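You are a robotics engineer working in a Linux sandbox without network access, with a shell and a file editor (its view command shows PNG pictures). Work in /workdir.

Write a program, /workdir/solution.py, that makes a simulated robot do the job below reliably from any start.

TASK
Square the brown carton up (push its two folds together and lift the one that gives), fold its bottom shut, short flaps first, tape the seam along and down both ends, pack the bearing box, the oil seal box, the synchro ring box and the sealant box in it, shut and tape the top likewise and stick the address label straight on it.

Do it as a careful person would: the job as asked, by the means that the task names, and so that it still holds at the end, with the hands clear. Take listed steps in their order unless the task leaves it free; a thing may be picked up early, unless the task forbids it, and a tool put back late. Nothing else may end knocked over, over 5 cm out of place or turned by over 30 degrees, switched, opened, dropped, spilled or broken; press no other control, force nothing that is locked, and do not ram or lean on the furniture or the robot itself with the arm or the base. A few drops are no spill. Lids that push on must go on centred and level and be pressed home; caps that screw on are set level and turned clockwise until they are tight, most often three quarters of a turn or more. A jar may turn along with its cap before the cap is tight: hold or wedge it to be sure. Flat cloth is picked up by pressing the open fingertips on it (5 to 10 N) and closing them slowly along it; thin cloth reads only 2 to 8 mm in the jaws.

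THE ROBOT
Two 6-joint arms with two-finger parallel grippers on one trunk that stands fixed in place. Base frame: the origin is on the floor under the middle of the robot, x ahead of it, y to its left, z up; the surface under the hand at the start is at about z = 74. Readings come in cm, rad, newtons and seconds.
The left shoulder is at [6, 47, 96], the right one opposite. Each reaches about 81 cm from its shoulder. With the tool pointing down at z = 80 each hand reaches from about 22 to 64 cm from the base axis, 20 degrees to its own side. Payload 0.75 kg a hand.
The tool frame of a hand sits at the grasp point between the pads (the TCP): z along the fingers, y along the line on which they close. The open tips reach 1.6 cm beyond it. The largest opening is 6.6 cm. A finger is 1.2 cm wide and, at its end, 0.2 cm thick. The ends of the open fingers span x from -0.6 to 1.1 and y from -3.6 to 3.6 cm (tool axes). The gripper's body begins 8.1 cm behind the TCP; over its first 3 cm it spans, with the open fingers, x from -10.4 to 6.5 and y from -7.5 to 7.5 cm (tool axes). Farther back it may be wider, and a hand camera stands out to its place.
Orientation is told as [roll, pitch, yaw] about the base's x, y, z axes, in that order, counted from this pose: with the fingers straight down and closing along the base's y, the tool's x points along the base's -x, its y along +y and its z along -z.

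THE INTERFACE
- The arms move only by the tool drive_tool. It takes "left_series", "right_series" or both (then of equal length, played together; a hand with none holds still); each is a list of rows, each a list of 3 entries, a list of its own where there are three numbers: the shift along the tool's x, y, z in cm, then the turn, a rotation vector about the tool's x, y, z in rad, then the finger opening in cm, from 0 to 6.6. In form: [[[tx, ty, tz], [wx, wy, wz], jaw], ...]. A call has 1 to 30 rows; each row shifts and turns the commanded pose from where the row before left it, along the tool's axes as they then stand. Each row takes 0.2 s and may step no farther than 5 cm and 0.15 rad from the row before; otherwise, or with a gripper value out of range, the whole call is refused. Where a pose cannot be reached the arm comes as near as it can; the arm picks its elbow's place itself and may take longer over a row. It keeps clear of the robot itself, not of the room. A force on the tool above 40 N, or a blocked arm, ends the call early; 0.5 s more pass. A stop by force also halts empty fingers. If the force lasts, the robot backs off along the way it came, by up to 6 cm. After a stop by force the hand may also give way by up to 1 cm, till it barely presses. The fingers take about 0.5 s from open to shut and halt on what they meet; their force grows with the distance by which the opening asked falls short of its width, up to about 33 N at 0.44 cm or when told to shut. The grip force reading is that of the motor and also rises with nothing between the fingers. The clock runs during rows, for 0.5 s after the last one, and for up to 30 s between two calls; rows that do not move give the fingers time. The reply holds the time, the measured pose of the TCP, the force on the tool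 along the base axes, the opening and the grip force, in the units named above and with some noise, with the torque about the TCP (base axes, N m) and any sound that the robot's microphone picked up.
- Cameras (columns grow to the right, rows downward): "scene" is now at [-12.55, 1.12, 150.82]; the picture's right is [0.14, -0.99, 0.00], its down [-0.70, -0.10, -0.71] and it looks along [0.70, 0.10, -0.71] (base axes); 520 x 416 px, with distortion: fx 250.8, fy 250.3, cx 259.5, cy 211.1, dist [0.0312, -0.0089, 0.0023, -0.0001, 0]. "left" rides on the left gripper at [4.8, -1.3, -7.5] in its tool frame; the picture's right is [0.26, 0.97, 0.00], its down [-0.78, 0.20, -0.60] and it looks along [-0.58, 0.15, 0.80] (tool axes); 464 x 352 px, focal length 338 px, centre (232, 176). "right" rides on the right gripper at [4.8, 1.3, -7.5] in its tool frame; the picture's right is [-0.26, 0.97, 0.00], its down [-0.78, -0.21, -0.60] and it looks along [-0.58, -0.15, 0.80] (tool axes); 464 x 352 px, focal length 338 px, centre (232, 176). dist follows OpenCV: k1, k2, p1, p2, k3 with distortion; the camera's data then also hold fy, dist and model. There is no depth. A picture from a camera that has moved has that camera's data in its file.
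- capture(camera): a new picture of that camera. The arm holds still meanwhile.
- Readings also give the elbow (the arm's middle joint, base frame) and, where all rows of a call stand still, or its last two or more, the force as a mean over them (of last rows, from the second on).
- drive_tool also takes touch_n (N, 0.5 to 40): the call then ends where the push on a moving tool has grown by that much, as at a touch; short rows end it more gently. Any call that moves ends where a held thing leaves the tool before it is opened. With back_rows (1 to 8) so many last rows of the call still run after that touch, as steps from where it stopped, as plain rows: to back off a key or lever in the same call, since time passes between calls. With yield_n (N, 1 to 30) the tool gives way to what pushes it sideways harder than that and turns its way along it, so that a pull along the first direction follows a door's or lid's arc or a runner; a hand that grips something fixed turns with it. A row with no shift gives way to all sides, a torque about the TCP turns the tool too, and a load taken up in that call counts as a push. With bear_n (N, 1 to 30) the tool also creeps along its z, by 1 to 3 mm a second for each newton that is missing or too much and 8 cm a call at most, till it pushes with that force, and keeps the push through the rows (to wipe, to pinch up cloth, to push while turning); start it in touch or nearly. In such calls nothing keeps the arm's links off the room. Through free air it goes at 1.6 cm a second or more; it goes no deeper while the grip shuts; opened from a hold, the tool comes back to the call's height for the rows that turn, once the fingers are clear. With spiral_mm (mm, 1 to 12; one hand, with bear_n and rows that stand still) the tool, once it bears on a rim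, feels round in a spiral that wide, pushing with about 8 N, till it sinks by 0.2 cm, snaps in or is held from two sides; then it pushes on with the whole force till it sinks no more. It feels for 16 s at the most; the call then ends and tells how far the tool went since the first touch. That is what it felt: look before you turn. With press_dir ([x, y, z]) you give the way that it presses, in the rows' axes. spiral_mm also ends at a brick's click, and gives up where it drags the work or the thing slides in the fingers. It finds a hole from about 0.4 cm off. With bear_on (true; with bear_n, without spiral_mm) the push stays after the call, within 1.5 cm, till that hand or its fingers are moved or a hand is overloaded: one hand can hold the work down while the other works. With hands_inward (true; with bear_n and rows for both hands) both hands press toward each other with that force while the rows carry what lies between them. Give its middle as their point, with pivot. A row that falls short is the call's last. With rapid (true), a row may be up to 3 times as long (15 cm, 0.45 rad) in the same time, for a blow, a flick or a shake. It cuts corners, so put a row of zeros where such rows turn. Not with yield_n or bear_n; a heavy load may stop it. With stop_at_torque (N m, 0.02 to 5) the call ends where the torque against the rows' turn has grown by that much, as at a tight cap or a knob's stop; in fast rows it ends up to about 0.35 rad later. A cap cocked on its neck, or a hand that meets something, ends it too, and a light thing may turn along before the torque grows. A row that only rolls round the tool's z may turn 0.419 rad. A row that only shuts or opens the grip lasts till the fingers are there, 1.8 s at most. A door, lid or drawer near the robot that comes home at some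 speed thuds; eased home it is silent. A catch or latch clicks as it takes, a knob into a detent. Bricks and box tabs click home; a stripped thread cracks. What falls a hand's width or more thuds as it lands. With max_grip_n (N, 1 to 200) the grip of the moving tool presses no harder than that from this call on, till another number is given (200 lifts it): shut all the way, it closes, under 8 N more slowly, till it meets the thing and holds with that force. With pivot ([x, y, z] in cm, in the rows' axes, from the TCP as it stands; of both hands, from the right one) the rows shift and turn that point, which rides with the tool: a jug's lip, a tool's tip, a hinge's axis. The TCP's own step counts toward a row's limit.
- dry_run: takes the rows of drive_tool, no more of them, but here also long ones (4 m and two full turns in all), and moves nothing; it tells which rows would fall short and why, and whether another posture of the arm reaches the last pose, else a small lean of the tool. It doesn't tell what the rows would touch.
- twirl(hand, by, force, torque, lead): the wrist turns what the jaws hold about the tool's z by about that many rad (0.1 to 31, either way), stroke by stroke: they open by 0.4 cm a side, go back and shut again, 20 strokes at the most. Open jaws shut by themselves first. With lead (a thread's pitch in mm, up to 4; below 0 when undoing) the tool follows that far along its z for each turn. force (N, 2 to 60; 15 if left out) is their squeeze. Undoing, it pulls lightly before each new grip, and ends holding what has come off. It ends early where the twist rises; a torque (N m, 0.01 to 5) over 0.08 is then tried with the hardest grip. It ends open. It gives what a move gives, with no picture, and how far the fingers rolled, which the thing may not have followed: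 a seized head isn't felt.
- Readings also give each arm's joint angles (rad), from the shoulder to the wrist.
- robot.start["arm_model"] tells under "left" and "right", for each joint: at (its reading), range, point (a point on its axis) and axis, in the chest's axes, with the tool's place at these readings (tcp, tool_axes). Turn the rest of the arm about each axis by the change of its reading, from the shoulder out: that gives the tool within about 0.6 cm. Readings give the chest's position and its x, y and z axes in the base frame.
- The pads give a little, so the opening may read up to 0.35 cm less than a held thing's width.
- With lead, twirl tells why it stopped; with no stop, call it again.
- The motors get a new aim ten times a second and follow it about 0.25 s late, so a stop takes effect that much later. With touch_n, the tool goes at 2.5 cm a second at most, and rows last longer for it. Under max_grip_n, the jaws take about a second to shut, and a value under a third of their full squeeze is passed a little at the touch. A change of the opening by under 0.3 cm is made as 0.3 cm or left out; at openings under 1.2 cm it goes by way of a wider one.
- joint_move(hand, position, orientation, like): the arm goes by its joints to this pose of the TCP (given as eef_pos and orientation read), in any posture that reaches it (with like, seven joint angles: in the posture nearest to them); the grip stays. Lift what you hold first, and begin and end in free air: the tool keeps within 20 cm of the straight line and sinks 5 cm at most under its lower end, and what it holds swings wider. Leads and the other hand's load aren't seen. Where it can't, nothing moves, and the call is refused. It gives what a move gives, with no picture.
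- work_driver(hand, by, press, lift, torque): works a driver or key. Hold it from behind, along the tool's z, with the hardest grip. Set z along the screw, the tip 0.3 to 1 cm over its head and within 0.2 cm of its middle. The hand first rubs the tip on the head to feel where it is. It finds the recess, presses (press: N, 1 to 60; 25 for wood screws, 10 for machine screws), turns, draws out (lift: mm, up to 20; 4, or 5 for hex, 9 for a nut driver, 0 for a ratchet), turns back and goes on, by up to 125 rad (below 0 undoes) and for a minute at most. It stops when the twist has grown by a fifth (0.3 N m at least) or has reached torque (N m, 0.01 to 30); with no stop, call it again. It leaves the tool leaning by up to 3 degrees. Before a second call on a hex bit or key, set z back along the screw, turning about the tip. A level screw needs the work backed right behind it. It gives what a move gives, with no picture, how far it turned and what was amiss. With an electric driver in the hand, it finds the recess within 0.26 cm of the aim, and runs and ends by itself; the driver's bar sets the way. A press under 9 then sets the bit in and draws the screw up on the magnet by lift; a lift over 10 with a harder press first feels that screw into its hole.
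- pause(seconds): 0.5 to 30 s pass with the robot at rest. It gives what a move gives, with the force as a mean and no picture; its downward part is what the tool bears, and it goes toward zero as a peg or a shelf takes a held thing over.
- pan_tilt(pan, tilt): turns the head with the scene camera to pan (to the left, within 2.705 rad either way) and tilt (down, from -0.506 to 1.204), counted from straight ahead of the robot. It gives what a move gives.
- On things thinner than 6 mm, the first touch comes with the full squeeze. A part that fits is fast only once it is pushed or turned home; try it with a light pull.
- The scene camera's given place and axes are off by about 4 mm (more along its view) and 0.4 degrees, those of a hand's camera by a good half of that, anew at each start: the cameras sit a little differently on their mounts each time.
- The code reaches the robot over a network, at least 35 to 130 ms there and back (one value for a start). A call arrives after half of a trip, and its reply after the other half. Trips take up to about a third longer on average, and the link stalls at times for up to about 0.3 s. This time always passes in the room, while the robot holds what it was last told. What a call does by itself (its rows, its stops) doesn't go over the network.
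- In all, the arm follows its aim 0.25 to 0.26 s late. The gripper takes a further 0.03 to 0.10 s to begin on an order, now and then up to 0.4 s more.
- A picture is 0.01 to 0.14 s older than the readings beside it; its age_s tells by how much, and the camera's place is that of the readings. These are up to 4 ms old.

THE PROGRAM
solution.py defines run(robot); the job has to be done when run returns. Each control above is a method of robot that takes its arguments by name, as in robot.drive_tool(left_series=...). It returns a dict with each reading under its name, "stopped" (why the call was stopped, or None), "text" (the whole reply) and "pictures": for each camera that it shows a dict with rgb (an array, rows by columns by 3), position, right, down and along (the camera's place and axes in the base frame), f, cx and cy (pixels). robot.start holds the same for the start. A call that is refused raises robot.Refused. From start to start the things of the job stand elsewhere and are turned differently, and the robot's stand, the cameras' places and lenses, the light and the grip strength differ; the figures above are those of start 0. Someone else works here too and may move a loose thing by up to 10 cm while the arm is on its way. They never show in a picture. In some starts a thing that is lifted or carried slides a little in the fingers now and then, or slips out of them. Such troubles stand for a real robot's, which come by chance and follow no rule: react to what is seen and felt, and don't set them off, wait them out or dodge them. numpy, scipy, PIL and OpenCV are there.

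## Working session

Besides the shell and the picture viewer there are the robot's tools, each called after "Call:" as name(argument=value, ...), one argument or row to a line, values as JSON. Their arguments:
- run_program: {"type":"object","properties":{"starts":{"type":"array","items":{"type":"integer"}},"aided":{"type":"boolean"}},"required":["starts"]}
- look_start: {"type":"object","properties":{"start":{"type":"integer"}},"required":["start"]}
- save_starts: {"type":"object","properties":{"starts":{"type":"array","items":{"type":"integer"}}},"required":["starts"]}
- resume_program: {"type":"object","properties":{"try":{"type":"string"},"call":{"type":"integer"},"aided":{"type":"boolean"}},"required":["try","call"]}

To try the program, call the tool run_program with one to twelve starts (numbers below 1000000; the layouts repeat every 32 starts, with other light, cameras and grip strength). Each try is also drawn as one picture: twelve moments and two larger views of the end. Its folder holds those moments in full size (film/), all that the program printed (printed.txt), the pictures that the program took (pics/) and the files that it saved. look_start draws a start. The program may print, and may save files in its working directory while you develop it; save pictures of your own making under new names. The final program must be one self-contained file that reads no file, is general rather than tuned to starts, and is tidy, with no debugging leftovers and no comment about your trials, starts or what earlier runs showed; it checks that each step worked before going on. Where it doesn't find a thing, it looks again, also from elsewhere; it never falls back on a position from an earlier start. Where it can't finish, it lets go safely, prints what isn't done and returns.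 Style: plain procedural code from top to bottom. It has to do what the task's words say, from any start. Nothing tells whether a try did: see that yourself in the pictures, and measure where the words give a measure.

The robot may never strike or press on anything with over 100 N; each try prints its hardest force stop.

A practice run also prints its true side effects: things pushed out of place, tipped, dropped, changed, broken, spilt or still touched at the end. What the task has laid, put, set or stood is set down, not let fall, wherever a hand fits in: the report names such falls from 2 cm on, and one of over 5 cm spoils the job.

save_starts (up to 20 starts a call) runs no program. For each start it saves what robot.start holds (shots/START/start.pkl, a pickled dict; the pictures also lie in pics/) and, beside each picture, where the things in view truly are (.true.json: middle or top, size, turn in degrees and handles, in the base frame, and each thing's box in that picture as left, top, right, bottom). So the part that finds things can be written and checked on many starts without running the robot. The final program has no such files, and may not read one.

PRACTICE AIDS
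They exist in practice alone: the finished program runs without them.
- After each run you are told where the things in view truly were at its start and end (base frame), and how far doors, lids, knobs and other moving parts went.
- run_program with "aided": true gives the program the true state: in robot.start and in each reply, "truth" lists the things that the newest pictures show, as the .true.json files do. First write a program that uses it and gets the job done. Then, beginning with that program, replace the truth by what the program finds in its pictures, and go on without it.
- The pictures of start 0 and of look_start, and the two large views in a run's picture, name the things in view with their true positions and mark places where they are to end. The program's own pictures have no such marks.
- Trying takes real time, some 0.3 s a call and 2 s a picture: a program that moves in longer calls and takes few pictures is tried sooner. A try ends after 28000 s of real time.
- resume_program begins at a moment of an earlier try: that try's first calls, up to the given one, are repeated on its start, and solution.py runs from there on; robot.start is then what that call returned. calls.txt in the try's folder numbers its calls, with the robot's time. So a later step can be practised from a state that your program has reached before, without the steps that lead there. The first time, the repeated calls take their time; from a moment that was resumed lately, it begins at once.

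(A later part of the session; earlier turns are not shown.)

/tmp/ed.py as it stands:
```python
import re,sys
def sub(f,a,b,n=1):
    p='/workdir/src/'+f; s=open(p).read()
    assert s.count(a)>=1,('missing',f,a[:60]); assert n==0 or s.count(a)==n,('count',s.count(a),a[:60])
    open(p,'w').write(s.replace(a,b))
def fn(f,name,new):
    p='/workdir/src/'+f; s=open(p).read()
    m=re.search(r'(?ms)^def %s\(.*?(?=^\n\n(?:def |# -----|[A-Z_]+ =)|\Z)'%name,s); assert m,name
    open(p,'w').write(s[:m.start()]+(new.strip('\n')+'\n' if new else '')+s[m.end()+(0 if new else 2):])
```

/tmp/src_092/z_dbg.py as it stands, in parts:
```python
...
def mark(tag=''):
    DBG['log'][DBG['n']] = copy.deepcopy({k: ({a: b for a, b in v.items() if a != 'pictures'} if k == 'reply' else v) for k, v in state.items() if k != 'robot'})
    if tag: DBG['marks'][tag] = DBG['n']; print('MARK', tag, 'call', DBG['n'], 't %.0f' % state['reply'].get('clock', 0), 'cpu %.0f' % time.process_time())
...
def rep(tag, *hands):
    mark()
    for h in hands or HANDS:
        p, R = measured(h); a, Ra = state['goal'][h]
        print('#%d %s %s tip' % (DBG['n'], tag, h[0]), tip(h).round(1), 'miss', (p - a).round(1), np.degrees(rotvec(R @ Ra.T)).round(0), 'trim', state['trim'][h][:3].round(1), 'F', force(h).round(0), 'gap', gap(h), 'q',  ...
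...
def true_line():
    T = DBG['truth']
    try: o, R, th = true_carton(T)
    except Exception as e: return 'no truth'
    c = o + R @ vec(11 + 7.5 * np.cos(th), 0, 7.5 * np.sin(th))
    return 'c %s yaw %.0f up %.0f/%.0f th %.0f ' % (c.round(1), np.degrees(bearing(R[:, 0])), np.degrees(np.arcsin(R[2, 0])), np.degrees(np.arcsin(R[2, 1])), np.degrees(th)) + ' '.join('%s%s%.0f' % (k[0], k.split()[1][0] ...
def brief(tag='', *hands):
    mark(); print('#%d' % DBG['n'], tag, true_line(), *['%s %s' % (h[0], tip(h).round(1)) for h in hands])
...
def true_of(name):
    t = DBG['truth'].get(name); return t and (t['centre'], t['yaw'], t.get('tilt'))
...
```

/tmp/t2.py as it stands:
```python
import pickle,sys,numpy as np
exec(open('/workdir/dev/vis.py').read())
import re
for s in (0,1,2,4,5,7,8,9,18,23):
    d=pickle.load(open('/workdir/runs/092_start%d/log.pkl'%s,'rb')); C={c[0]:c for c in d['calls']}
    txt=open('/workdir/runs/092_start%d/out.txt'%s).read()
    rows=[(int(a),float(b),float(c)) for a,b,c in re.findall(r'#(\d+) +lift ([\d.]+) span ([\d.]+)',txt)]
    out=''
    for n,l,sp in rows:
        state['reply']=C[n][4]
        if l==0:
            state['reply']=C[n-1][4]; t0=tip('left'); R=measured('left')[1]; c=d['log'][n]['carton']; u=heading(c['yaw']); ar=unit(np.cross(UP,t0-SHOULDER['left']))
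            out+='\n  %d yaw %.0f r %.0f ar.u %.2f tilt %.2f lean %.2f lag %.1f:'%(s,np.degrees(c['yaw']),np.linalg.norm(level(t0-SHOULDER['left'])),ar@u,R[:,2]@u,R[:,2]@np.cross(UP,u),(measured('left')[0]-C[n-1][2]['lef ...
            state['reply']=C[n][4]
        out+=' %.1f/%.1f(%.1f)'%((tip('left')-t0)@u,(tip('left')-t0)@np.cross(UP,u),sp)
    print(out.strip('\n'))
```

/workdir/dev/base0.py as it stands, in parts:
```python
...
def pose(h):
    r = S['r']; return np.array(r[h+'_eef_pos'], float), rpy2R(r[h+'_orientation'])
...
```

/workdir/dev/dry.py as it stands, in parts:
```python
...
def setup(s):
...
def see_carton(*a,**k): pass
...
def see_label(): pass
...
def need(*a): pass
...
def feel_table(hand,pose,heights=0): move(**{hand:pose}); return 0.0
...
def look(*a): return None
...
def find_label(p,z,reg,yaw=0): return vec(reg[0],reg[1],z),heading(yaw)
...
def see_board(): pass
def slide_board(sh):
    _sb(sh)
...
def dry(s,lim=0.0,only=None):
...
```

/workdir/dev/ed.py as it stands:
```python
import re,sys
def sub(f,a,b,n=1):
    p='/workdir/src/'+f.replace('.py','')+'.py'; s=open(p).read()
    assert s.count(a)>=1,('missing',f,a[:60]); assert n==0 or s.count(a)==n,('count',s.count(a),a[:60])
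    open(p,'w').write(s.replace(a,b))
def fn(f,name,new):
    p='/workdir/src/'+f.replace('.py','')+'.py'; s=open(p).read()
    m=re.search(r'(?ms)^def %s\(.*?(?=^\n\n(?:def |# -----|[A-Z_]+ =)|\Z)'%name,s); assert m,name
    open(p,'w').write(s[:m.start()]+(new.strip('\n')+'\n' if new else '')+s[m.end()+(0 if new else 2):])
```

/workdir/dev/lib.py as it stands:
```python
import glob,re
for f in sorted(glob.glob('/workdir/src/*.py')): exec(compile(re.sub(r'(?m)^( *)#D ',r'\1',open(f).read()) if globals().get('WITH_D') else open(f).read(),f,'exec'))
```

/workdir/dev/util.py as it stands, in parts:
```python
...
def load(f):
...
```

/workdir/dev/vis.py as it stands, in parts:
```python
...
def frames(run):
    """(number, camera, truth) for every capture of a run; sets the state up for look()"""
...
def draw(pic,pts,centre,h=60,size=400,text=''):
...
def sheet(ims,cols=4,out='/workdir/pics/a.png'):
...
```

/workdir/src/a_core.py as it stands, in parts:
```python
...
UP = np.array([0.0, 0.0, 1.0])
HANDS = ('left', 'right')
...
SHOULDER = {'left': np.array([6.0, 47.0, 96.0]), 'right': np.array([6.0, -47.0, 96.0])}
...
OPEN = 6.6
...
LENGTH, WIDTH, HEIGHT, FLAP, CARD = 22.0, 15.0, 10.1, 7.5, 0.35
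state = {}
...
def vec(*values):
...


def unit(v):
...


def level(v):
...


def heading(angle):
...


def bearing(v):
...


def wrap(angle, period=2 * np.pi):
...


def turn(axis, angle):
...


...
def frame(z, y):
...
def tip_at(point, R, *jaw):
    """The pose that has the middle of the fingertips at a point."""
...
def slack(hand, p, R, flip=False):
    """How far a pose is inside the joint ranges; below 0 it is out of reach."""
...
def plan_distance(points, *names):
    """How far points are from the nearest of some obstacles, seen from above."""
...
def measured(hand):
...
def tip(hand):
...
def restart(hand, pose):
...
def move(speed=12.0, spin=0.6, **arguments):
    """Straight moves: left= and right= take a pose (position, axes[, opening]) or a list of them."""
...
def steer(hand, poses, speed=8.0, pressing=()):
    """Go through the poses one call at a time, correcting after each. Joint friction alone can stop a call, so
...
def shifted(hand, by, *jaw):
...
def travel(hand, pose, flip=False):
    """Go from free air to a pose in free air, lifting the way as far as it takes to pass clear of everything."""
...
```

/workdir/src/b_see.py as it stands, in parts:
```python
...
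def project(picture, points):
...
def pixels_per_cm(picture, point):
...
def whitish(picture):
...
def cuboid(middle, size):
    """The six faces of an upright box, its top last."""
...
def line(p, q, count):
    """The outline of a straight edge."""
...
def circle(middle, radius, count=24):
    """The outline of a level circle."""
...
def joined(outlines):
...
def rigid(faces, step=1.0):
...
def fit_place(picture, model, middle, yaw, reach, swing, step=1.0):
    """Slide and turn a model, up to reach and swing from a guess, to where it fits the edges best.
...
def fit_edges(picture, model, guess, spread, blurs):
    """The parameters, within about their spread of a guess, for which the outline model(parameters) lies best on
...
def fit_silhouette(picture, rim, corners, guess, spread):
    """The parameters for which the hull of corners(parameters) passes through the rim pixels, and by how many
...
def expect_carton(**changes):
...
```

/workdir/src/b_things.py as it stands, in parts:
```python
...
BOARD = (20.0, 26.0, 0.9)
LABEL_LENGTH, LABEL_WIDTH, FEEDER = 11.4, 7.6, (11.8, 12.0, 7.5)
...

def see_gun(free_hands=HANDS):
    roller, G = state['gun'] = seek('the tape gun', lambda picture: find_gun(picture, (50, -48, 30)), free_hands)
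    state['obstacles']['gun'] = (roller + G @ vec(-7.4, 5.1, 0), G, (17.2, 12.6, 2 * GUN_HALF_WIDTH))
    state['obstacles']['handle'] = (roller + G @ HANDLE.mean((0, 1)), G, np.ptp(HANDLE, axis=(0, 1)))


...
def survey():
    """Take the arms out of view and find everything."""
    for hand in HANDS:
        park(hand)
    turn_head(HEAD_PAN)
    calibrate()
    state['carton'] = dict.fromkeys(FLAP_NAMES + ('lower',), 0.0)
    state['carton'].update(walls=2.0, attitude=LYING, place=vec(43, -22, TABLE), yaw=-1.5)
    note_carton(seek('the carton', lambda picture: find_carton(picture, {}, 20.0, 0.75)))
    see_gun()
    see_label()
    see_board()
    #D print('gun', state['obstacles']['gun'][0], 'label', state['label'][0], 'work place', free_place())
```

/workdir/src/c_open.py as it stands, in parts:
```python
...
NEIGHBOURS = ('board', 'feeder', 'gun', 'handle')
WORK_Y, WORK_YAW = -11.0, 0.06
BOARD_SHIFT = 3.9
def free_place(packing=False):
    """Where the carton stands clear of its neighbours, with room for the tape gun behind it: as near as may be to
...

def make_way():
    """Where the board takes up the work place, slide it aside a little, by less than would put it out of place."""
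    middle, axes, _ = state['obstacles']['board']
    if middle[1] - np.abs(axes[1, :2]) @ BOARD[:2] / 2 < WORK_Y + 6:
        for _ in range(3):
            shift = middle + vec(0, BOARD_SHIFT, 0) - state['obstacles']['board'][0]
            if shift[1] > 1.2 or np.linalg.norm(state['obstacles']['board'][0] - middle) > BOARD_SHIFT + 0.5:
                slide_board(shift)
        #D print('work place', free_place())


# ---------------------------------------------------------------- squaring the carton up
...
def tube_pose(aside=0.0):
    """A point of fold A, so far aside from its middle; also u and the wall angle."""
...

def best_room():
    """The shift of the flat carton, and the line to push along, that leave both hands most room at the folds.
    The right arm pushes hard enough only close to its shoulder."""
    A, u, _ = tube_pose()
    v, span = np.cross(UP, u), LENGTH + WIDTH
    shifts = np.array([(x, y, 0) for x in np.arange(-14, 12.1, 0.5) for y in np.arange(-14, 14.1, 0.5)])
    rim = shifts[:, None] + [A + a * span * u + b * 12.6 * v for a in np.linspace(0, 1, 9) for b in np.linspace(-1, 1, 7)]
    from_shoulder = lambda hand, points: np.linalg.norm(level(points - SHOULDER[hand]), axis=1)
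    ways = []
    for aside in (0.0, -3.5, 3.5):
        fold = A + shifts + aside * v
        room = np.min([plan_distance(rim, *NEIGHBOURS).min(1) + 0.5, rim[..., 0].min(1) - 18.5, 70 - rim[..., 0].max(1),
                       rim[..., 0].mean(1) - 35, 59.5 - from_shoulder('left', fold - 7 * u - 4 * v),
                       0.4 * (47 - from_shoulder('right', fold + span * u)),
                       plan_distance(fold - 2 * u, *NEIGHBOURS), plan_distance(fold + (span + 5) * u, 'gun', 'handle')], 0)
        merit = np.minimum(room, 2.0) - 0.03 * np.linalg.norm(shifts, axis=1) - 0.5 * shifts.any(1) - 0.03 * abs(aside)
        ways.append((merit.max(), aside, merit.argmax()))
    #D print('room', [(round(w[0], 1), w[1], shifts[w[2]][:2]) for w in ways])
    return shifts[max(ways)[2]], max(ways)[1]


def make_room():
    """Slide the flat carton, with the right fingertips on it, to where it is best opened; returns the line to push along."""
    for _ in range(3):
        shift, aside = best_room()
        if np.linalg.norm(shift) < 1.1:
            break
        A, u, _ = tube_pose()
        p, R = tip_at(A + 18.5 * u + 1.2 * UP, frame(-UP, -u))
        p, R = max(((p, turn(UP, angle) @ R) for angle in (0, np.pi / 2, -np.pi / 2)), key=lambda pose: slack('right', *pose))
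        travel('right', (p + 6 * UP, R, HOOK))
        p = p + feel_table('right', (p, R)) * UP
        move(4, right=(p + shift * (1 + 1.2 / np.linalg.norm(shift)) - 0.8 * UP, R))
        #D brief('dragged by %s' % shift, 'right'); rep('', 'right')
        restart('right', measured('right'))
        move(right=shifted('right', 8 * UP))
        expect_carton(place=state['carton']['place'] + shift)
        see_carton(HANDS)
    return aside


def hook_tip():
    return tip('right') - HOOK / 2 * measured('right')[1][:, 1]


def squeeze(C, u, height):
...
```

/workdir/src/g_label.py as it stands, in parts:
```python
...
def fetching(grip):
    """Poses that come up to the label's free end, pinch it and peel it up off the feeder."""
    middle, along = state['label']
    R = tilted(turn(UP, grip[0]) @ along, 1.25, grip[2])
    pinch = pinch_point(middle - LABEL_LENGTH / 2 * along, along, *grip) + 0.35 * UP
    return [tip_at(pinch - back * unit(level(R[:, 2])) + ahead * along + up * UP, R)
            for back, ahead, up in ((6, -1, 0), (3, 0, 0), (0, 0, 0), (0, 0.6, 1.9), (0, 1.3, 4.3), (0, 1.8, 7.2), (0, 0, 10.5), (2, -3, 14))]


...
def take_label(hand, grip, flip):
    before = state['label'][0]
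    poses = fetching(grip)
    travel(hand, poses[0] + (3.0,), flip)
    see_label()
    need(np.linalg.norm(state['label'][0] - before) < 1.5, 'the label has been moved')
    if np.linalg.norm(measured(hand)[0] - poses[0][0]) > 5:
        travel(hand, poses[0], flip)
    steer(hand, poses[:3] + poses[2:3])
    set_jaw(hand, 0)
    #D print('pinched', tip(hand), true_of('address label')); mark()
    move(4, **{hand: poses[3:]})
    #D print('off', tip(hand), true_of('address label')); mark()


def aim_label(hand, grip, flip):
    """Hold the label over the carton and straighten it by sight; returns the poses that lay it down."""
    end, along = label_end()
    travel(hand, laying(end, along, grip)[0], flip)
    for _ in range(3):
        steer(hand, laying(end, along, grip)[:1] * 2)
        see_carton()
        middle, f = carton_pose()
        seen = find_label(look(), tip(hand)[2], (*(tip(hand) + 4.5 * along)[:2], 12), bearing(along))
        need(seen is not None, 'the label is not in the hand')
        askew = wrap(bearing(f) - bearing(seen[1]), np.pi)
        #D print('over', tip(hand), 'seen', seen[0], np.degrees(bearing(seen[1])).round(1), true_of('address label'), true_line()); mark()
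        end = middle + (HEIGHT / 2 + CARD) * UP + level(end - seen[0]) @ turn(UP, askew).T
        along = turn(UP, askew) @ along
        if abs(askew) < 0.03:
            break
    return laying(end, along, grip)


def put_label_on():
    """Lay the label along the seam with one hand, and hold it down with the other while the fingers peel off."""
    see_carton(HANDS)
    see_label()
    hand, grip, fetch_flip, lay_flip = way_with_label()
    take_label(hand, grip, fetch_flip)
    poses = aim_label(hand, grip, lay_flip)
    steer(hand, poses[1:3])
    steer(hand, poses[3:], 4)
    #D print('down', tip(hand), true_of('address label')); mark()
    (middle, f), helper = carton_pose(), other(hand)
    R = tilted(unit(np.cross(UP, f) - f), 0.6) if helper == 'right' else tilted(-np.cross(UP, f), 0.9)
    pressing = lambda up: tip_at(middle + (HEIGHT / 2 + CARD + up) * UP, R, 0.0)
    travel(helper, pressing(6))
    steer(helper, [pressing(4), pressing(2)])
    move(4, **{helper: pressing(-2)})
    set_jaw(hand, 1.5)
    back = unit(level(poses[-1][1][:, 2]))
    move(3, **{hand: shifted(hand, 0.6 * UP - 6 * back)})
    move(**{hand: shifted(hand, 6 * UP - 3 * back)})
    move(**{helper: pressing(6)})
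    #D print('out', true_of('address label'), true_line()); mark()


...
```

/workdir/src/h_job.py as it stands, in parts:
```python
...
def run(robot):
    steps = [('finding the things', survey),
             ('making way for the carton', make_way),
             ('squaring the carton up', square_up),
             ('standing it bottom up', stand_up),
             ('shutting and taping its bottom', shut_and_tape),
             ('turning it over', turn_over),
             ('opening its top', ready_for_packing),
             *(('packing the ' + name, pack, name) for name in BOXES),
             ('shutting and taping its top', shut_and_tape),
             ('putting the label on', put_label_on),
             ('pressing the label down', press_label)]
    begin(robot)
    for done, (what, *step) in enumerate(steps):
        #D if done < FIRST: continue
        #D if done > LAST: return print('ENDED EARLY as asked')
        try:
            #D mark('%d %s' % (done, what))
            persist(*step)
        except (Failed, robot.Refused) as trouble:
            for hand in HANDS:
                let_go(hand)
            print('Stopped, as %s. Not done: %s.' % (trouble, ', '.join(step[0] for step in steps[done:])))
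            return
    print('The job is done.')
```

View /workdir/pics/a.png

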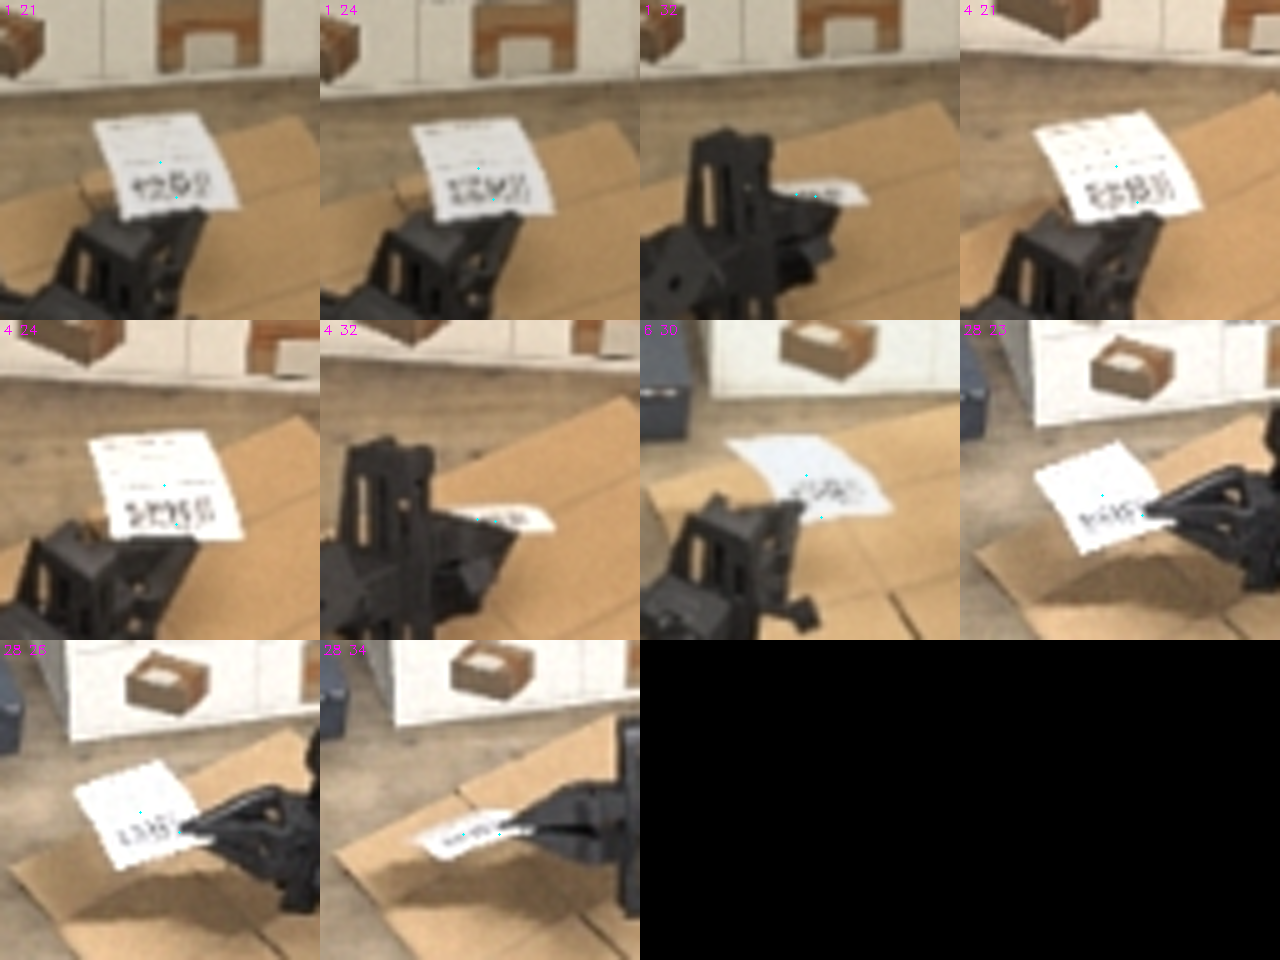

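```bash
cd /workdir; cat > /tmp/t6.py <<'E'
exec(open('/workdir/dev/vis.py').read())
def see_held_label(hand, along):
    picture = look()
    guess = np.r_[tip(hand) + 4 * along - 0.5 * UP, bearing(along), 0.3, 0.0]
    def corners(p):
        arch = np.array([(x, y, -0.02 * x * x) for x in np.linspace(-0.5, 0.5, 4) * (LABEL_LENGTH-0.1) for y in (-LABEL_WIDTH / 2, LABEL_WIDTH / 2)])
        return p[:3] + arch @ Rotation.from_euler('ZYX', p[3:]).as_matrix().T
    near = np.zeros(picture['clear'].shape, np.uint8)
    cv2.circle(near, tuple(int(a) for a in project(picture, guess[:3])), int(8.5 * pixels_per_cm(picture, guess[:3])), 1, -1)
    white = cv2.morphologyEx(whitish(picture) & near, cv2.MORPH_CLOSE, np.ones((3, 3)))
    rim = max(cv2.findContours(white, cv2.RETR_EXTERNAL, cv2.CHAIN_APPROX_NONE)[0], key=cv2.contourArea, default=[])
    if len(rim) < 50: return None
    found, miss = fit_silhouette(picture, rim[:, 0], corners, guess, vec(6, 6, 2, 0.9, 0.6, 0.6))
    def model(p):
        c = corners(p)[[0,2,4,6,7,5,3,1,0]]
        return joined(line(a, b, 6) for a, b in zip(c, c[1:]))
    f2, share = fit_edges(picture, model, found, vec(0.5,0.5,0.3,0.06,0.08,0.08), (1.0, 0.5))
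    return found, miss, f2, share, corners(f2), picture
ims=[]
for s in (1,4,6,28):
    D=pickle.load(open('/workdir/runs/093_start%d/log.pkl'%s,'rb'))
    hand='right' if s==28 else 'left'
    for n,cam,T in frames('093_start%d/'%s):
        if cam!='scene' or n<20 or n>31: continue
        t=tip(hand)
        L=[c for c in D['calls'] if c[0]<=n and 'truth' in c[4]]
        tr=[x for c in L for x in c[4]['truth'] if x['name']=='address label'][-1]
        f,miss,f2,share,c,pic=see_held_label(hand, heading(0.12))
        print(s,n,'true',tr['centre'],tr['yaw']+90,tr['tilt'],'| sil',f[:3].round(1),np.degrees(f[3:]).round(0),'%.1f'%miss,'| edge',f2[:3].round(1),np.degrees(f2[3:]).round(0),'%.2f'%share)
        for droop in (0.3,):
            face=cuboid((0, 0, 0), (LABEL_LENGTH-0.1, LABEL_WIDTH, 0))[-1:]@turn((0,1,0),droop).T
            m,a,sh=fit_place(pic,rigid(face,.7),t+4.5*heading(.12)-1.0*UP,.12,3.0,.4,.5)
            print('      droop',droop,m.round(1),np.degrees(a).round(1),'%.2f'%sh)
        ims.append(draw(pic,c,t+vec(4,0,-1),32,320,'%d %d'%(s,n)))
sheet(ims,4)
E
python3 /tmp/t6.py
```

```text
1 21 true [41.1, -12.0, 91.9] 4.0 15 | sil [ 41.1 -12.2  92.8] [ 4. 14.  4.] 0.3 | edge [ 41.  -12.   92.8] [ 4. 10.  1.] 0.76
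      droop 0.3 [ 42.3 -12.1  91.6] 2.9 0.60
1 24 true [41.2, -12.2, 91.7] 2.0 16 | sil [ 41.3 -12.4  92.6] [ 3. 14.  3.] 0.3 | edge [ 41.2 -12.3  92.7] [ 3. 11.  2.] 0.75
      droop 0.3 [ 42.2 -12.4  91.7] 2.6 0.60
4 21 true [41.3, -11.5, 91.5] 9.0 17 | sil [ 40.9 -11.4  92.9] [ 8. 16.  5.] 0.3 | edge [ 40.7 -11.2  92.9] [ 9. 13.  1.] 0.74
      droop 0.3 [ 42.  -11.4  91.5] 8.3 0.60
4 24 true [41.2, -12.9, 92.0] 1.0 14 | sil [ 40.5 -12.7  93.8] [ 0. 14.  4.] 0.4 | edge [ 40.4 -12.5  93.7] [ 1. 11.  1.] 0.79
      droop 0.3 [ 42.1 -12.8  92. ] 0.1 0.60
6 30 true [40.3, -21.4, 90.6] 10.0 23 | sil [ 39.7 -21.7  92. ] [19. 14. 14.] 0.4 | edge [ 39.9 -21.2  91.9] [15. 14. 10.] 0.73
      droop 0.3 [ 39.6 -21.5  91.4] 3.7 0.62
28 23 true [38.9, -22.5, 91.3] 10.0 22 | sil [ 39.  -22.3  92.2] [  7.  14. -11.] 0.3 | edge [ 38.8 -22.1  92.3] [  6.  11. -13.] 0.76
      droop 0.3 [ 37.8 -21.9  92.2] 6.9 0.42
28 26 true [38.9, -22.8, 91.1] 8.0 22 | sil [ 38.8 -22.5  92.1] [  4.  14. -12.] 0.3 | edge [ 38.7 -22.4  92. ] [  5.  13. -14.] 0.78
      droop 0.3 [ 37.9 -22.1  92. ] 5.4 0.44
```

```bash
cd /workdir; python3 /tmp/t2.py; cat dev/dry.py; cat dev/layouts.py
```

```text
  0 yaw -67 r 51 ar.u -0.08 tilt 0.33 lean 0.00 lag 0.5: 0.3/0.0(36.3) 0.2/0.0(36.2) 0.2/0.0(36.1) 0.2/0.0(35.7) 0.2/0.0(34.8)
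  1 yaw -76 r 46 ar.u -0.31 tilt 0.32 lean -0.00 lag 0.4: 0.0/0.0(37.1) -0.0/0.0(37.0) -0.0/0.0(36.9) -0.0/0.0(36.7) 0.0/0.0(35.6)
  2 yaw -92 r 61 ar.u -0.71 tilt 0.33 lean -0.00 lag 0.5: 0.0/0.0(34.3)
  2 yaw -92 r 61 ar.u -0.70 tilt 0.41 lean 0.01 lag 0.8: -0.2/0.2(36.5) -1.0/1.1(36.4) -1.4/1.4(36.4) -1.5/1.5(36.2) -1.5/1.5(35.4)
  4 yaw -65 r 51 ar.u -0.03 tilt 0.34 lean 0.01 lag 0.4: 0.0/0.0(37.2) -0.0/-0.0(37.2) -0.0/-0.0(37.0) -0.0/-0.0(36.8) 0.0/0.0(35.8)
  5 yaw -105 r 62 ar.u -0.80 tilt 0.35 lean 0.04 lag 0.5: -1.6/1.2(37.6) -3.7/2.5(37.5)
  5 yaw -110 r 62 ar.u -0.86 tilt 0.41 lean 0.09 lag 0.8: -1.2/0.7(37.6) -3.1/1.6(37.4) -4.2/2.1(37.3)
  5 yaw -108 r 62 ar.u -0.84 tilt 0.36 lean 0.07 lag 1.1: -1.2/0.6(37.6) -3.1/1.7(37.5) -4.0/2.2(37.3)
  5 yaw -109 r 62 ar.u -0.87 tilt 0.28 lean 0.10 lag 1.1: -0.5/0.1(37.6) -1.9/0.8(37.6) -2.6/1.1(37.4) -2.9/1.3(37.2) -2.9/1.3(36.5)
  7 yaw -90 r 50 ar.u -0.62 tilt 0.34 lean -0.01 lag 0.5: 0.0/0.1(36.8) 0.0/0.1(36.8) 0.0/0.1(36.8) 0.0/0.1(36.6) 0.0/0.1(35.8)
  8 yaw -99 r 56 ar.u -0.81 tilt 0.33 lean 0.00 lag 0.5: -0.1/0.3(36.9) -1.2/1.2(36.8) -1.6/1.5(36.7) -1.8/1.6(36.6) -1.9/1.7(35.8)
  9 yaw -87 r 62 ar.u -0.39 tilt 0.34 lean 0.01 lag 0.4: -0.1/0.1(36.7) -0.7/1.1(36.6) 0.0/0.2(31.0)
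  9 yaw -81 r 62 ar.u -0.28 tilt 0.42 lean -0.03 lag 0.8: -0.2/0.2(36.8) -0.5/0.5(36.7) -0.4/1.1(36.8) -0.5/1.2(36.2) -0.5/1.2(35.3)
  18 yaw -94 r 63 ar.u -0.57 tilt 0.35 lean 0.02 lag 0.5: -1.0/1.2(38.3) -2.5/2.9(38.3) -3.2/3.6(38.1) -3.4/3.8(37.8) -3.4/3.9(36.9)
  23 yaw -105 r 66 ar.u -0.72 tilt 0.37 lean 0.17 lag 0.5: -1.1/1.1(36.6) -3.5/3.1(36.5) -5.0/4.3(36.5)
  23 yaw -98 r 66 ar.u -0.64 tilt 0.44 lean 0.08 lag 0.8: -1.2/1.4(36.6) -2.9/3.2(36.5) -4.2/4.4(36.4)
  23 yaw -104 r 66 ar.u -0.72 tilt 0.39 lean 0.18 lag 1.1: -1.3/1.1(36.5) -3.1/2.6(36.5) -4.3/3.5(36.4)
  23 yaw -102 r 66 ar.u -0.72 tilt 0.32 lean 0.19 lag 1.1: -0.4/0.2(36.6) -1.9/1.3(36.5) -2.7/2.1(36.4) -3.0/2.3(36.2) -3.1/2.4(35.5)
# kinematic dry run of the whole job on the 32 layouts, with ideal sight
import sys; sys.path.insert(0,'/workdir/dev')
exec(open('/workdir/dev/fake.py').read().split('def brief')[0])
from layouts import things, flatpose
def setup(s):
    r=Fake(); begin(r); T=things(s); A,a=flatpose(T); u=heading(a); A=np.r_[A,TABLE]
    state.pop('gun home',None)
    c=dict.fromkeys(FLAP_NAMES+('lower',),0.0); c.update(walls=2.0,attitude=LYING,place=A+18.5*u,yaw=a); note_carton(c)
    g=T.get('red tape gun') or {'centre':(45,c['place'][1]-30,76.9),'yaw':0}
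    G=turn(UP,np.radians(g['yaw'])); roller=vec(*g['centre'])+G@vec(14.15,-5.05,0); state['gun']=(roller,G)
    state['obstacles']['gun'] = (roller + G @ vec(-7.4, 5.1, 0), G, (17.2, 12.6, 2 * GUN_HALF_WIDTH))
    state['obstacles']['handle'] = (roller + G @ HANDLE.mean((0, 1)), G, np.ptp(HANDLE, axis=(0, 1)))
    bx={n:(vec(*T[n]['centre'])+BOXES[n][1][2]/2*UP,np.radians(T[n]['yaw'])) for n in BOXES if n in T}
    b=T.get('order board') or {'centre':np.mean([v[0] for v in bx.values()],0),'yaw':T['bearing box']['yaw']-4}
    state['obstacles']['board']=(vec(*b['centre'][:2],76),turn(UP,np.radians(b['yaw'])),(20,26,4))
    l=T.get('address label') or {'centre':(63,b['centre'][1]-5,81.5),'yaw':-90}; al=heading(np.radians(l['yaw']+90))
    state['label']=(vec(*l['centre']),al)
    state['obstacles']['feeder']=(vec(*l['centre'])+2.6*al-3.75*UP,turn(UP,bearing(al)),FEEDER)
    state['bx']=bx
    for n in BOXES:
        t,y=bx.get(n) or list(bx.values())[0]; state['obstacles'][n]=(t-UP,turn(UP,y),BOXES[n][1])
    return r
def see_carton(*a,**k): pass
def confirm_carton(): pass
def confirm_attitude(b): pass
def see_gun(*a): pass
def see_label(): pass
def watch_gun(): pass
def press_down(h,depth=4.2):
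    g=state['goal'][h]; move(**{h:(g[0]-(depth-4 if depth>4 else depth)*UP,g[1])}); move(**{h:g})
def check_tape(): pass
def seam_taped(p): return 0
def need(*a): pass
def need_box(*a): pass
def feel_table(hand,pose,heights=0): move(**{hand:pose}); return 0.0
def see_held_gun(h): return h,1
def see_handle(h): return h
def see_box(n): return (state["bx"].get(n) or list(state["bx"].values())[0])+(BOXES[n][1],)
def loose_box(*a): return 1
def look(*a): return None
def in_carton(n): return True
def see_box_closely(h,n,top,yaw,size): return top,yaw
def find_label(p,z,reg,yaw=0): return vec(reg[0],reg[1],z),heading(yaw)
def seek(w,f,*a): return f(None)
def gap(h): return 2.2 if state.get('gg') is None else state['gg']
_squeeze=squeeze
def squeeze(*a): _squeeze(*a); return True
_sb=slide_board
def see_board(): pass
def slide_board(sh):
    _sb(sh)
    for n in ['board']+list(BOXES): o=state['obstacles'][n]; state['obstacles'][n]=(o[0]+sh,)+o[1:]
    for n in state['bx']: state['bx'][n]=(state['bx'][n][0]+sh,state['bx'][n][1])
_relay=relay
def relay(n,top,yaw,size):
    sp=relay_spot(); _relay(n,top,yaw,size); state['bx'][n]=(sp+BOXES[n][1][2]*UP,bearing(state['goal']['left'][1][:,0])*0+0.3)
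_raise=raise_tube
def raise_tube(A,u,d): _raise(A,u,d)
_jm=joint_move
def joint_move(h,q):
    q0=joints(h); c=clearance(h,q0+(q-q0)*np.linspace(0.15,0.85,12)[:,None]).min(); state['clr']=min(state.get('clr',9),c); _jm(h,q)
def park(h): travel(h,(vec(30,50*SIDE[h],108),tilted(heading(0),.5)))
STEPS=[('way',make_way),('sq',square_up),('stand',stand_up),('fold',fold_flaps),('take',take_gun),('lay',lay_tape),('back',put_gun_back),('park',lambda:[park(h) for h in HANDS]),('tip',tip_on_end),('upr',set_upright),('splay',ready_for_packing)]+[('p%d'%i,lambda n=n:pack(n)) for i,n in enumerate(BOXES)]+[('fold2',fold_flaps),('park',lambda:[park(h) for h in HANDS]),('label',put_label_on),('press',press_label)]
def dry(s,lim=0.0,only=None):
    r=setup(s); out=[]
    for name,fn in STEPS:
        r.worst={}; state['clr']=9
        try: fn()
        except Failed as e: out.append('%s FAIL %s'%(name,e))
        if only and name not in only: continue
        for h,w in r.worst.items():
            if w[0]<lim: out.append('%s:%s %s%.2f'%(name,h[0],w[1],w[0]))
        if state['clr']<0.5: out.append('%s:clr%.1f'%(name,state['clr']))
    return out
if __name__=='__main__':
    for s in (list(map(int,sys.argv[1:])) or range(32)): print(s,*dry(s),free_place()[:2].round(1),sep=' | ',flush=True)
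import json,glob,numpy as np
def things(s):
    T={}
    for f in glob.glob('/workdir/shots/%d/pics/*.true.json'%s):
        for t in json.load(open(f))['things']: T[t['name'].replace('brown carton ','')]=t
    return T
def rect(c,yaw,sx,sy):
    a=np.radians(yaw); u=np.array([np.cos(a),np.sin(a)]); v=np.array([-u[1],u[0]])
    return np.array([c[:2]+i*sx/2*u+j*sy/2*v for i,j in ((-1,-1),(1,-1),(1,1),(-1,1))])

def flatpose(T):
    off={'brown carton':(11,0),'left wall':(7.5,0),'right wall':(29.5,0),'back wall':(26,0),'front bottom flap':(11,-8.85),'back bottom flap':(26,-8.85),'left bottom flap':(7.5,-8.5),'right bottom flap':(29.5,-8.5),'front top flap':(11,8.85),'back top flap':(26,8.85),'left top flap':(7.5,8.5),'right top flap':(29.5,8.5)}
    m=np.array([off[k] for k in off if k in T]); w=np.array([T[k]['centre'][:2] for k in off if k in T])
    z=np.vdot((m-m.mean(0))@[1,1j],(w-w.mean(0))@[1,1j]); a=np.angle(z); A=w.mean(0)@[1,1j]-np.exp(1j*a)*(m.mean(0)@[1,1j])
    return np.array([A.real,A.imag]),a
if __name__=='__main__':
  for s in range(32):
    T=things(s); A,a=flatpose(T); u=np.array([np.cos(a),np.sin(a)])
    b=T.get('order board'); g=T.get('red tape gun')
    print(s,'A',A.round(),'yaw %.0f'%np.degrees(a),'dL %.0f'%np.hypot(*(A-[6,47])),'C',(A+37*u).round(),'B',b and (np.round(b['centre'][:2]),b['yaw']),'G',g and (np.round(g['centre'][:2]),g['yaw']),'lab',np.round(T.get('address label',{}).get('centre',[0,0])[:2]))
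```

```bash
cd /workdir; cat > /tmp/edit.py <<'E'
exec(open('/workdir/dev/ed.py').read())
fn('c_open','best_room','''def best_room():
    """The shift and turn of the flat carton, and the line to push along, that leave both hands most room at the folds.
    An arm is firm enough only close to its shoulder, or where the push points nearly at it."""
    middle, span = state['carton']['place'], LENGTH + WIDTH
    shifts = np.array([(x, y, 0) for x in np.arange(-14, 13.0) for y in np.arange(-14, 15.0)])
    from_shoulder = lambda hand, points: np.linalg.norm(level(points - SHOULDER[hand]), axis=1)
    ways = []
    for swing in np.arange(0, 0.6, 0.11):
        u, v, _ = turn(UP, state['carton']['yaw'] + swing).T
        rim = shifts[:, None] + [middle + a * span * u + b * 12.6 * v for a in np.linspace(-0.5, 0.5, 9) for b in np.linspace(-1, 1, 7)]
        free = np.min([plan_distance(rim, *NEIGHBOURS).min(1) + 0.5, rim[..., 0].min(1) - 18.5, 70 - rim[..., 0].max(1),
                       rim[..., 0].mean(1) - 35], 0)
        for aside in (0.0, -3.5, 3.5):
            fold = middle + shifts - span / 2 * u + aside * v
            giving = np.abs((fold - SHOULDER['left']) @ v) * from_shoulder('left', fold) / 750
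            room = np.min([free, 3.9 - giving, 59.5 - from_shoulder('left', fold - 7 * u - 4 * v),
                           0.4 * (47 - from_shoulder('right', fold + span * u)),
                           plan_distance(fold - 2 * u, *NEIGHBOURS), plan_distance(fold + (span + 5) * u, 'gun', 'handle')], 0)
            effort = 0.03 * np.linalg.norm(shifts, axis=1) + 0.4 * (shifts.any(1) | (swing > 0)) + 0.4 * swing + 0.03 * abs(aside)
            merit = np.minimum(room, 2.0) - effort
            ways.append((merit.max(), swing, aside, merit.argmax()))
    _, swing, aside, index = max(ways)
    #D print('room %.1f (%.1f as it lies)' % (max(ways)[0], max(w[0] for w in ways[:3])), shifts[index][:2], 'swing', round(swing, 2), 'aside', aside)
    return shifts[index], swing, aside
''')
fn('c_open','make_room','''def make_room():
    """Slide the flat carton, with the right fingertips on it, to where it is best opened; returns the line to push along.
    It follows their turn only while it slides, so a short slide makes a detour."""
    for _ in range(3):
        shift, swing, aside = best_room()
        if np.linalg.norm(shift) < 1.1 and swing == 0:
            break
        middle, u = state['carton']['place'], tube_pose()[1]
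        p, R = tip_at(middle + 2.5 * u + 1.2 * UP, frame(-UP, -u))
        R = max((turn(UP, angle) @ R for angle in (0, np.pi / 2, -np.pi / 2)), key=lambda R: slack('right', p, R))
        travel('right', (p + 6 * UP, R, OPEN))
        p = p + (feel_table('right', (p, R)) - 0.6) * UP
        path = [shift + 2.5 * (turn(UP, swing) @ u - u)]
        if np.linalg.norm(shift) < 18 * swing:
            path.insert(0, vec(max(shift[0], 0) + 4.5, shift[1] / 2, 0))
        path[-1] = path[-1] + 1.2 * unit(path[-1] - sum(path[:-1]))
        move(4, right=[(p + step, turn(UP, swing * (i + 1) / len(path)) @ R) for i, step in enumerate(path)])
        #D brief('dragged by %s %.0f' % (shift, np.degrees(swing)), 'right'); rep('', 'right')
        restart('right', measured('right'))
        move(right=shifted('right', 8 * UP))
        expect_carton(place=middle + shift, yaw=bearing(u) + swing)
        see_carton(HANDS)
    return aside
''')
fn('c_open','make_way','''def make_way():
    """Keep the board in its place. Where it takes up the work place, slide it aside, by less than would put it out of place."""
    see_board()
    home, axes, _ = state.setdefault('board home', state['obstacles']['board'])
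    aside = BOARD_SHIFT * (home[1] - np.abs(axes[1, :2]) @ BOARD[:2] / 2 < WORK_Y + 6)
    for _ in range(3):
        off = state['obstacles']['board'][0] - home
        if aside and off[1] < aside - 1.2 or np.linalg.norm(off) > BOARD_SHIFT + 0.5:
            slide_board(vec(0, aside, 0) - off)
    #D print('work place', free_place())
''')
sub('b_things','''    see_label()
    see_board()
    #D print('gun', state['obstacles']['gun'][0], 'label', state['label'][0], 'work place', free_place())''','''    see_label()
    #D print('gun', state['obstacles']['gun'][0], 'label', state['label'][0])''')
sub('b_things','"""Take the arms out of view and find everything."""','"""Take the arms out of view and find the carton, the gun and the label."""')
sub('h_job','''             ('standing it bottom up', stand_up),
''','''             ('standing it bottom up', stand_up),
             ('keeping the board in its place', make_way),
''')
sub('b_things','''def see_gun(free_hands=HANDS):''','''def see_held_label(hand, along):
    """The middle of the label, which droops from a hand, and the bearing of its length; or None."""
    picture = look()
    arch = np.array([(s * LABEL_LENGTH, side * LABEL_WIDTH / 2, -2.6 * s * s) for s in np.linspace(-0.5, 0.5, 4) for side in (-1, 1)])
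    middle = tip(hand) + 4 * along - 0.8 * UP
    near = cv2.circle(np.zeros(picture['clear'].shape, np.uint8), tuple(int(a) for a in project(picture, middle)),
                      int(8.5 * pixels_per_cm(picture, middle)), 1, -1)
    white = cv2.morphologyEx(whitish(picture) & near, cv2.MORPH_CLOSE, np.ones((3, 3)))
    rim = max(cv2.findContours(white, cv2.RETR_EXTERNAL, cv2.CHAIN_APPROX_NONE)[0], key=len, default=[])
    if len(rim) < 45:
        return None
    found, miss = fit_silhouette(picture, rim[:, 0], lambda pose: pose[:3] + Rotation.from_euler('ZYX', pose[3:]).apply(arch),
                                 np.r_[middle, bearing(along), 0.3, 0], vec(6, 6, 1.5, 0.9, 0.6, 0.6))
    #D print('   held label', found[:3].round(1), np.degrees(found[3:]).round(0), 'miss %.1f' % miss)
    return (found[:3], found[3]) if miss < 1 else None


def see_gun(free_hands=HANDS):''')
sub('g_label','''        seen = find_label(look(), tip(hand)[2], (*(tip(hand) + 4.5 * along)[:2], 12), bearing(along))
        need(seen is not None, 'the label is not in the hand')
        askew = wrap(bearing(f) - bearing(seen[1]), np.pi)
        #D print('over', tip(hand), 'seen', seen[0], np.degrees(bearing(seen[1])).round(1), true_of('address label'), true_line()); mark()
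''','''        seen = see_held_label(hand, along) or see_held_label(hand, along)
        need(seen is not None, 'the label is not in the hand')
        askew = wrap(bearing(f) - seen[1], np.pi)
        #D print('over', tip(hand), true_of('address label'), true_line()); mark()
''')
sub('g_label','(0, 1.8, 7.2), (0, 0, 10.5), (2, -3, 14))]','(0, 1.8, 7.2), (0, 1.8, 13))]')
sub('g_label','    move(4, **{hand: poses[3:]})\n','    steer(hand, poses[3:], 4)\n')
E
python3 /tmp/edit.py; sed -i 's/^def find_label(p,z,reg,yaw=0).*/&\ndef see_held_label(h,al): return tip(h)+4*al,bearing(al)/' dev/dry.py; cat dev/mk.sh; cat dev/lib.py; dev/mk.sh </dev/null
cat > /tmp/t7.py <<'E'
import sys; sys.argv=['x']; __name__='m'
exec(open('/workdir/dev/dry.py').read())
import time
for s in range(32):
    setup(s); make_way(); t=time.time(); sh,sw,a=best_room(); c=state['carton']
    u,v,_=turn(UP,c['yaw']+sw).T; fold=c['place']+sh-18.5*u+a*v
    rim=np.array([c['place']+sh+i*37*u+b*12.6*v for i in np.linspace(-.5,.5,9) for b in np.linspace(-1,1,7)])
    print(s,c['place'][:2].round(),'yaw %.0f -> %.0f'%(np.degrees(c['yaw']),np.degrees(c['yaw']+sw)),sh[:2],a,'m %.2f'%(abs((fold-SHOULDER['left'])@v)*np.linalg.norm(level(fold-SHOULDER['left']))/3025),'rL %.0f rR %.0f'%(np.linalg.norm(level(fold-SHOULDER['left'])),np.linalg.norm(level(fold+37*u-SHOULDER['right']))),'room',[round(plan_distance(rim,n).min(),1) for n in NEIGHBOURS],'%.2fs'%(time.time()-t))
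E
python3 /tmp/t7.py
```

```text
#!/bin/bash
# mk.sh [< body]  -> solution.py (debug build) from src/*.py;  final.sh strips the '#D ' lines
cd /workdir; { cat src/*.py | sed 's/^\( *\)#D /\1/'; [ -t 0 ] || cat; } > solution.py; python3 -m py_compile solution.py && rm -rf __pycache__
import glob,re
for f in sorted(glob.glob('/workdir/src/*.py')): exec(compile(re.sub(r'(?m)^( *)#D ',r'\1',open(f).read()) if globals().get('WITH_D') else open(f).read(),f,'exec'))
0 [ 47. -12.] yaw -66 -> -66 [-8.  1.] -3.5 m 0.05 rL 48 rR 42 room [2.1, 16.1, 5.7, 9.6] 0.33s
1 [ 44. -14.] yaw -75 -> -75 [-5.  2.] 0.0 m 0.27 rL 50 rR 42 room [4.3, 11.1, 7.4, 11.5] 0.24s
2 [ 46. -18.] yaw -92 -> -80 [-4.  2.] 0.0 m 0.43 rL 55 rR 41 room [7.6, 11.6, 7.0, 12.2] 0.17s
3 [ 40. -17.] yaw -68 -> -68 [0. 0.] 0.0 m 0.13 rL 54 rR 43 room [9.6, 17.5, 4.9, 8.7] 0.17s
4 [ 45. -18.] yaw -65 -> -65 [-4.  2.] -3.5 m 0.02 rL 53 rR 41 room [4.1, 13.3, 5.8, 10.5] 0.17s
5 [ 38. -20.] yaw -105 -> -80 [0. 2.] 0.0 m 0.36 rL 55 rR 37 room [8.0, 14.1, 7.7, 12.2] 0.16s
6 [ 46. -33.] yaw -78 -> -78 [-3.  6.] 0.0 m 0.44 rL 65 rR 41 room [19.5, 5.3, 10.6, 15.9] 0.16s
7 [ 33. -13.] yaw -91 -> -84 [4. 0.] 0.0 m 0.42 rL 51 rR 36 room [6.9, 6.9, 5.6, 11.4] 0.16s
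8 [ 42. -12.] yaw -99 -> -80 [-2.  2.] 0.0 m 0.39 rL 50 rR 42 room [7.0, 16.7, 7.4, 12.2] 0.17s
9 [ 42. -35.] yaw -90 -> -77 [-3.  6.] 0.0 m 0.35 rL 65 rR 38 room [21.9, 11.2, 11.3, 15.8] 0.18s
10 [ 47. -15.] yaw -72 -> -72 [-8.  1.] 0.0 m 0.22 rL 52 rR 42 room [4.8, 14.1, 6.2, 10.2] 0.17s
11 [38. -6.] yaw -100 -> -87 [ 0. -1.] 0.0 m 0.46 rL 48 rR 39 room [3.1, 9.1, 4.4, 10.7] 0.19s
12 [ 47. -22.] yaw -98 -> -79 [-4.  4.] 0.0 m 0.45 rL 58 rR 41 room [15.0, 7.5, 6.0, 9.6] 0.17s
13 [ 42. -16.] yaw -83 -> -83 [0. 0.] -3.5 m 0.43 rL 54 rR 37 room [10.5, 5.6, 5.3, 10.7] 0.16s
14 [ 42. -19.] yaw -60 -> -60 [-2.  3.] -3.5 m 0.09 rL 53 rR 43 room [10.1, 15.6, 1.9, 7.7] 0.17s
15 [ 42. -10.] yaw -90 -> -90 [0. 0.] -3.5 m 0.55 rL 51 rR 38 room [8.4, 6.1, 5.1, 12.2] 0.20s
16 [ 40. -15.] yaw -89 -> -89 [0. 0.] -3.5 m 0.52 rL 53 rR 34 room [12.6, 10.1, 5.2, 12.0] 0.17s
17 [ 44. -17.] yaw -81 -> -81 [-2.  2.] 0.0 m 0.48 rL 55 rR 41 room [6.6, 9.7, 7.1, 12.4] 0.18s
18 [ 39. -27.] yaw -94 -> -81 [-2.  0.] 0.0 m 0.41 rL 63 rR 34 room [17.9, 13.5, 6.0, 10.7] 0.17s
19 [ 36. -21.] yaw -102 -> -83 [1. 0.] 0.0 m 0.42 rL 57 rR 34 room [13.6, 9.1, 5.8, 11.1] 0.17s
20 [ 39. -19.] yaw -113 -> -81 [-1.  1.] 0.0 m 0.39 rL 55 rR 37 room [14.6, 11.5, 6.8, 11.5] 0.17s
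21 [ 43. -19.] yaw -108 -> -82 [-3.  2.] 0.0 m 0.46 rL 56 rR 38 room [14.5, 9.5, 7.4, 12.6] 0.19s
22 [ 45. -15.] yaw -99 -> -80 [-4.  2.] 0.0 m 0.42 rL 52 rR 41 room [9.0, 9.1, 7.4, 12.3] 0.20s
23 [ 39. -37.] yaw -104 -> -78 [0. 7.] 0.0 m 0.36 rL 65 rR 36 room [23.4, 13.0, 12.6, 17.0] 0.21s
24 [ 42. -17.] yaw -86 -> -86 [0. 0.] -3.5 m 0.51 rL 56 rR 35 room [10.0, 5.4, 5.2, 11.4] 0.19s
25 [ 40. -16.] yaw -102 -> -83 [-2.  0.] 0.0 m 0.43 rL 54 rR 37 room [13.2, 10.9, 5.8, 10.9] 0.20s
26 [ 38. -34.] yaw -85 -> -79 [0. 5.] 0.0 m 0.35 rL 64 rR 35 room [25.4, 10.4, 10.7, 15.1] 0.19s
27 [ 43. -20.] yaw -54 -> -54 [-2. -1.] -3.5 m 0.29 rL 59 rR 44 room [15.1, 17.8, 1.6, 7.3] 0.18s
28 [ 44. -36.] yaw -65 -> -65 [-4.  8.] 0.0 m 0.04 rL 64 rR 42 room [17.7, 12.1, 7.5, 12.8] 0.19s
29 [ 45. -16.] yaw -85 -> -79 [-3.  2.] 0.0 m 0.41 rL 54 rR 42 room [4.9, 11.1, 7.0, 12.1] 0.18s
30 [ 44. -16.] yaw -93 -> -80 [-2.  2.] 0.0 m 0.44 rL 54 rR 42 room [6.0, 16.5, 7.1, 12.2] 0.19s
31 [ 45. -15.] yaw -101 -> -82 [-4.  2.] 0.0 m 0.47 rL 53 rR 41 room [8.8, 7.4, 7.3, 12.6] 0.18s
```

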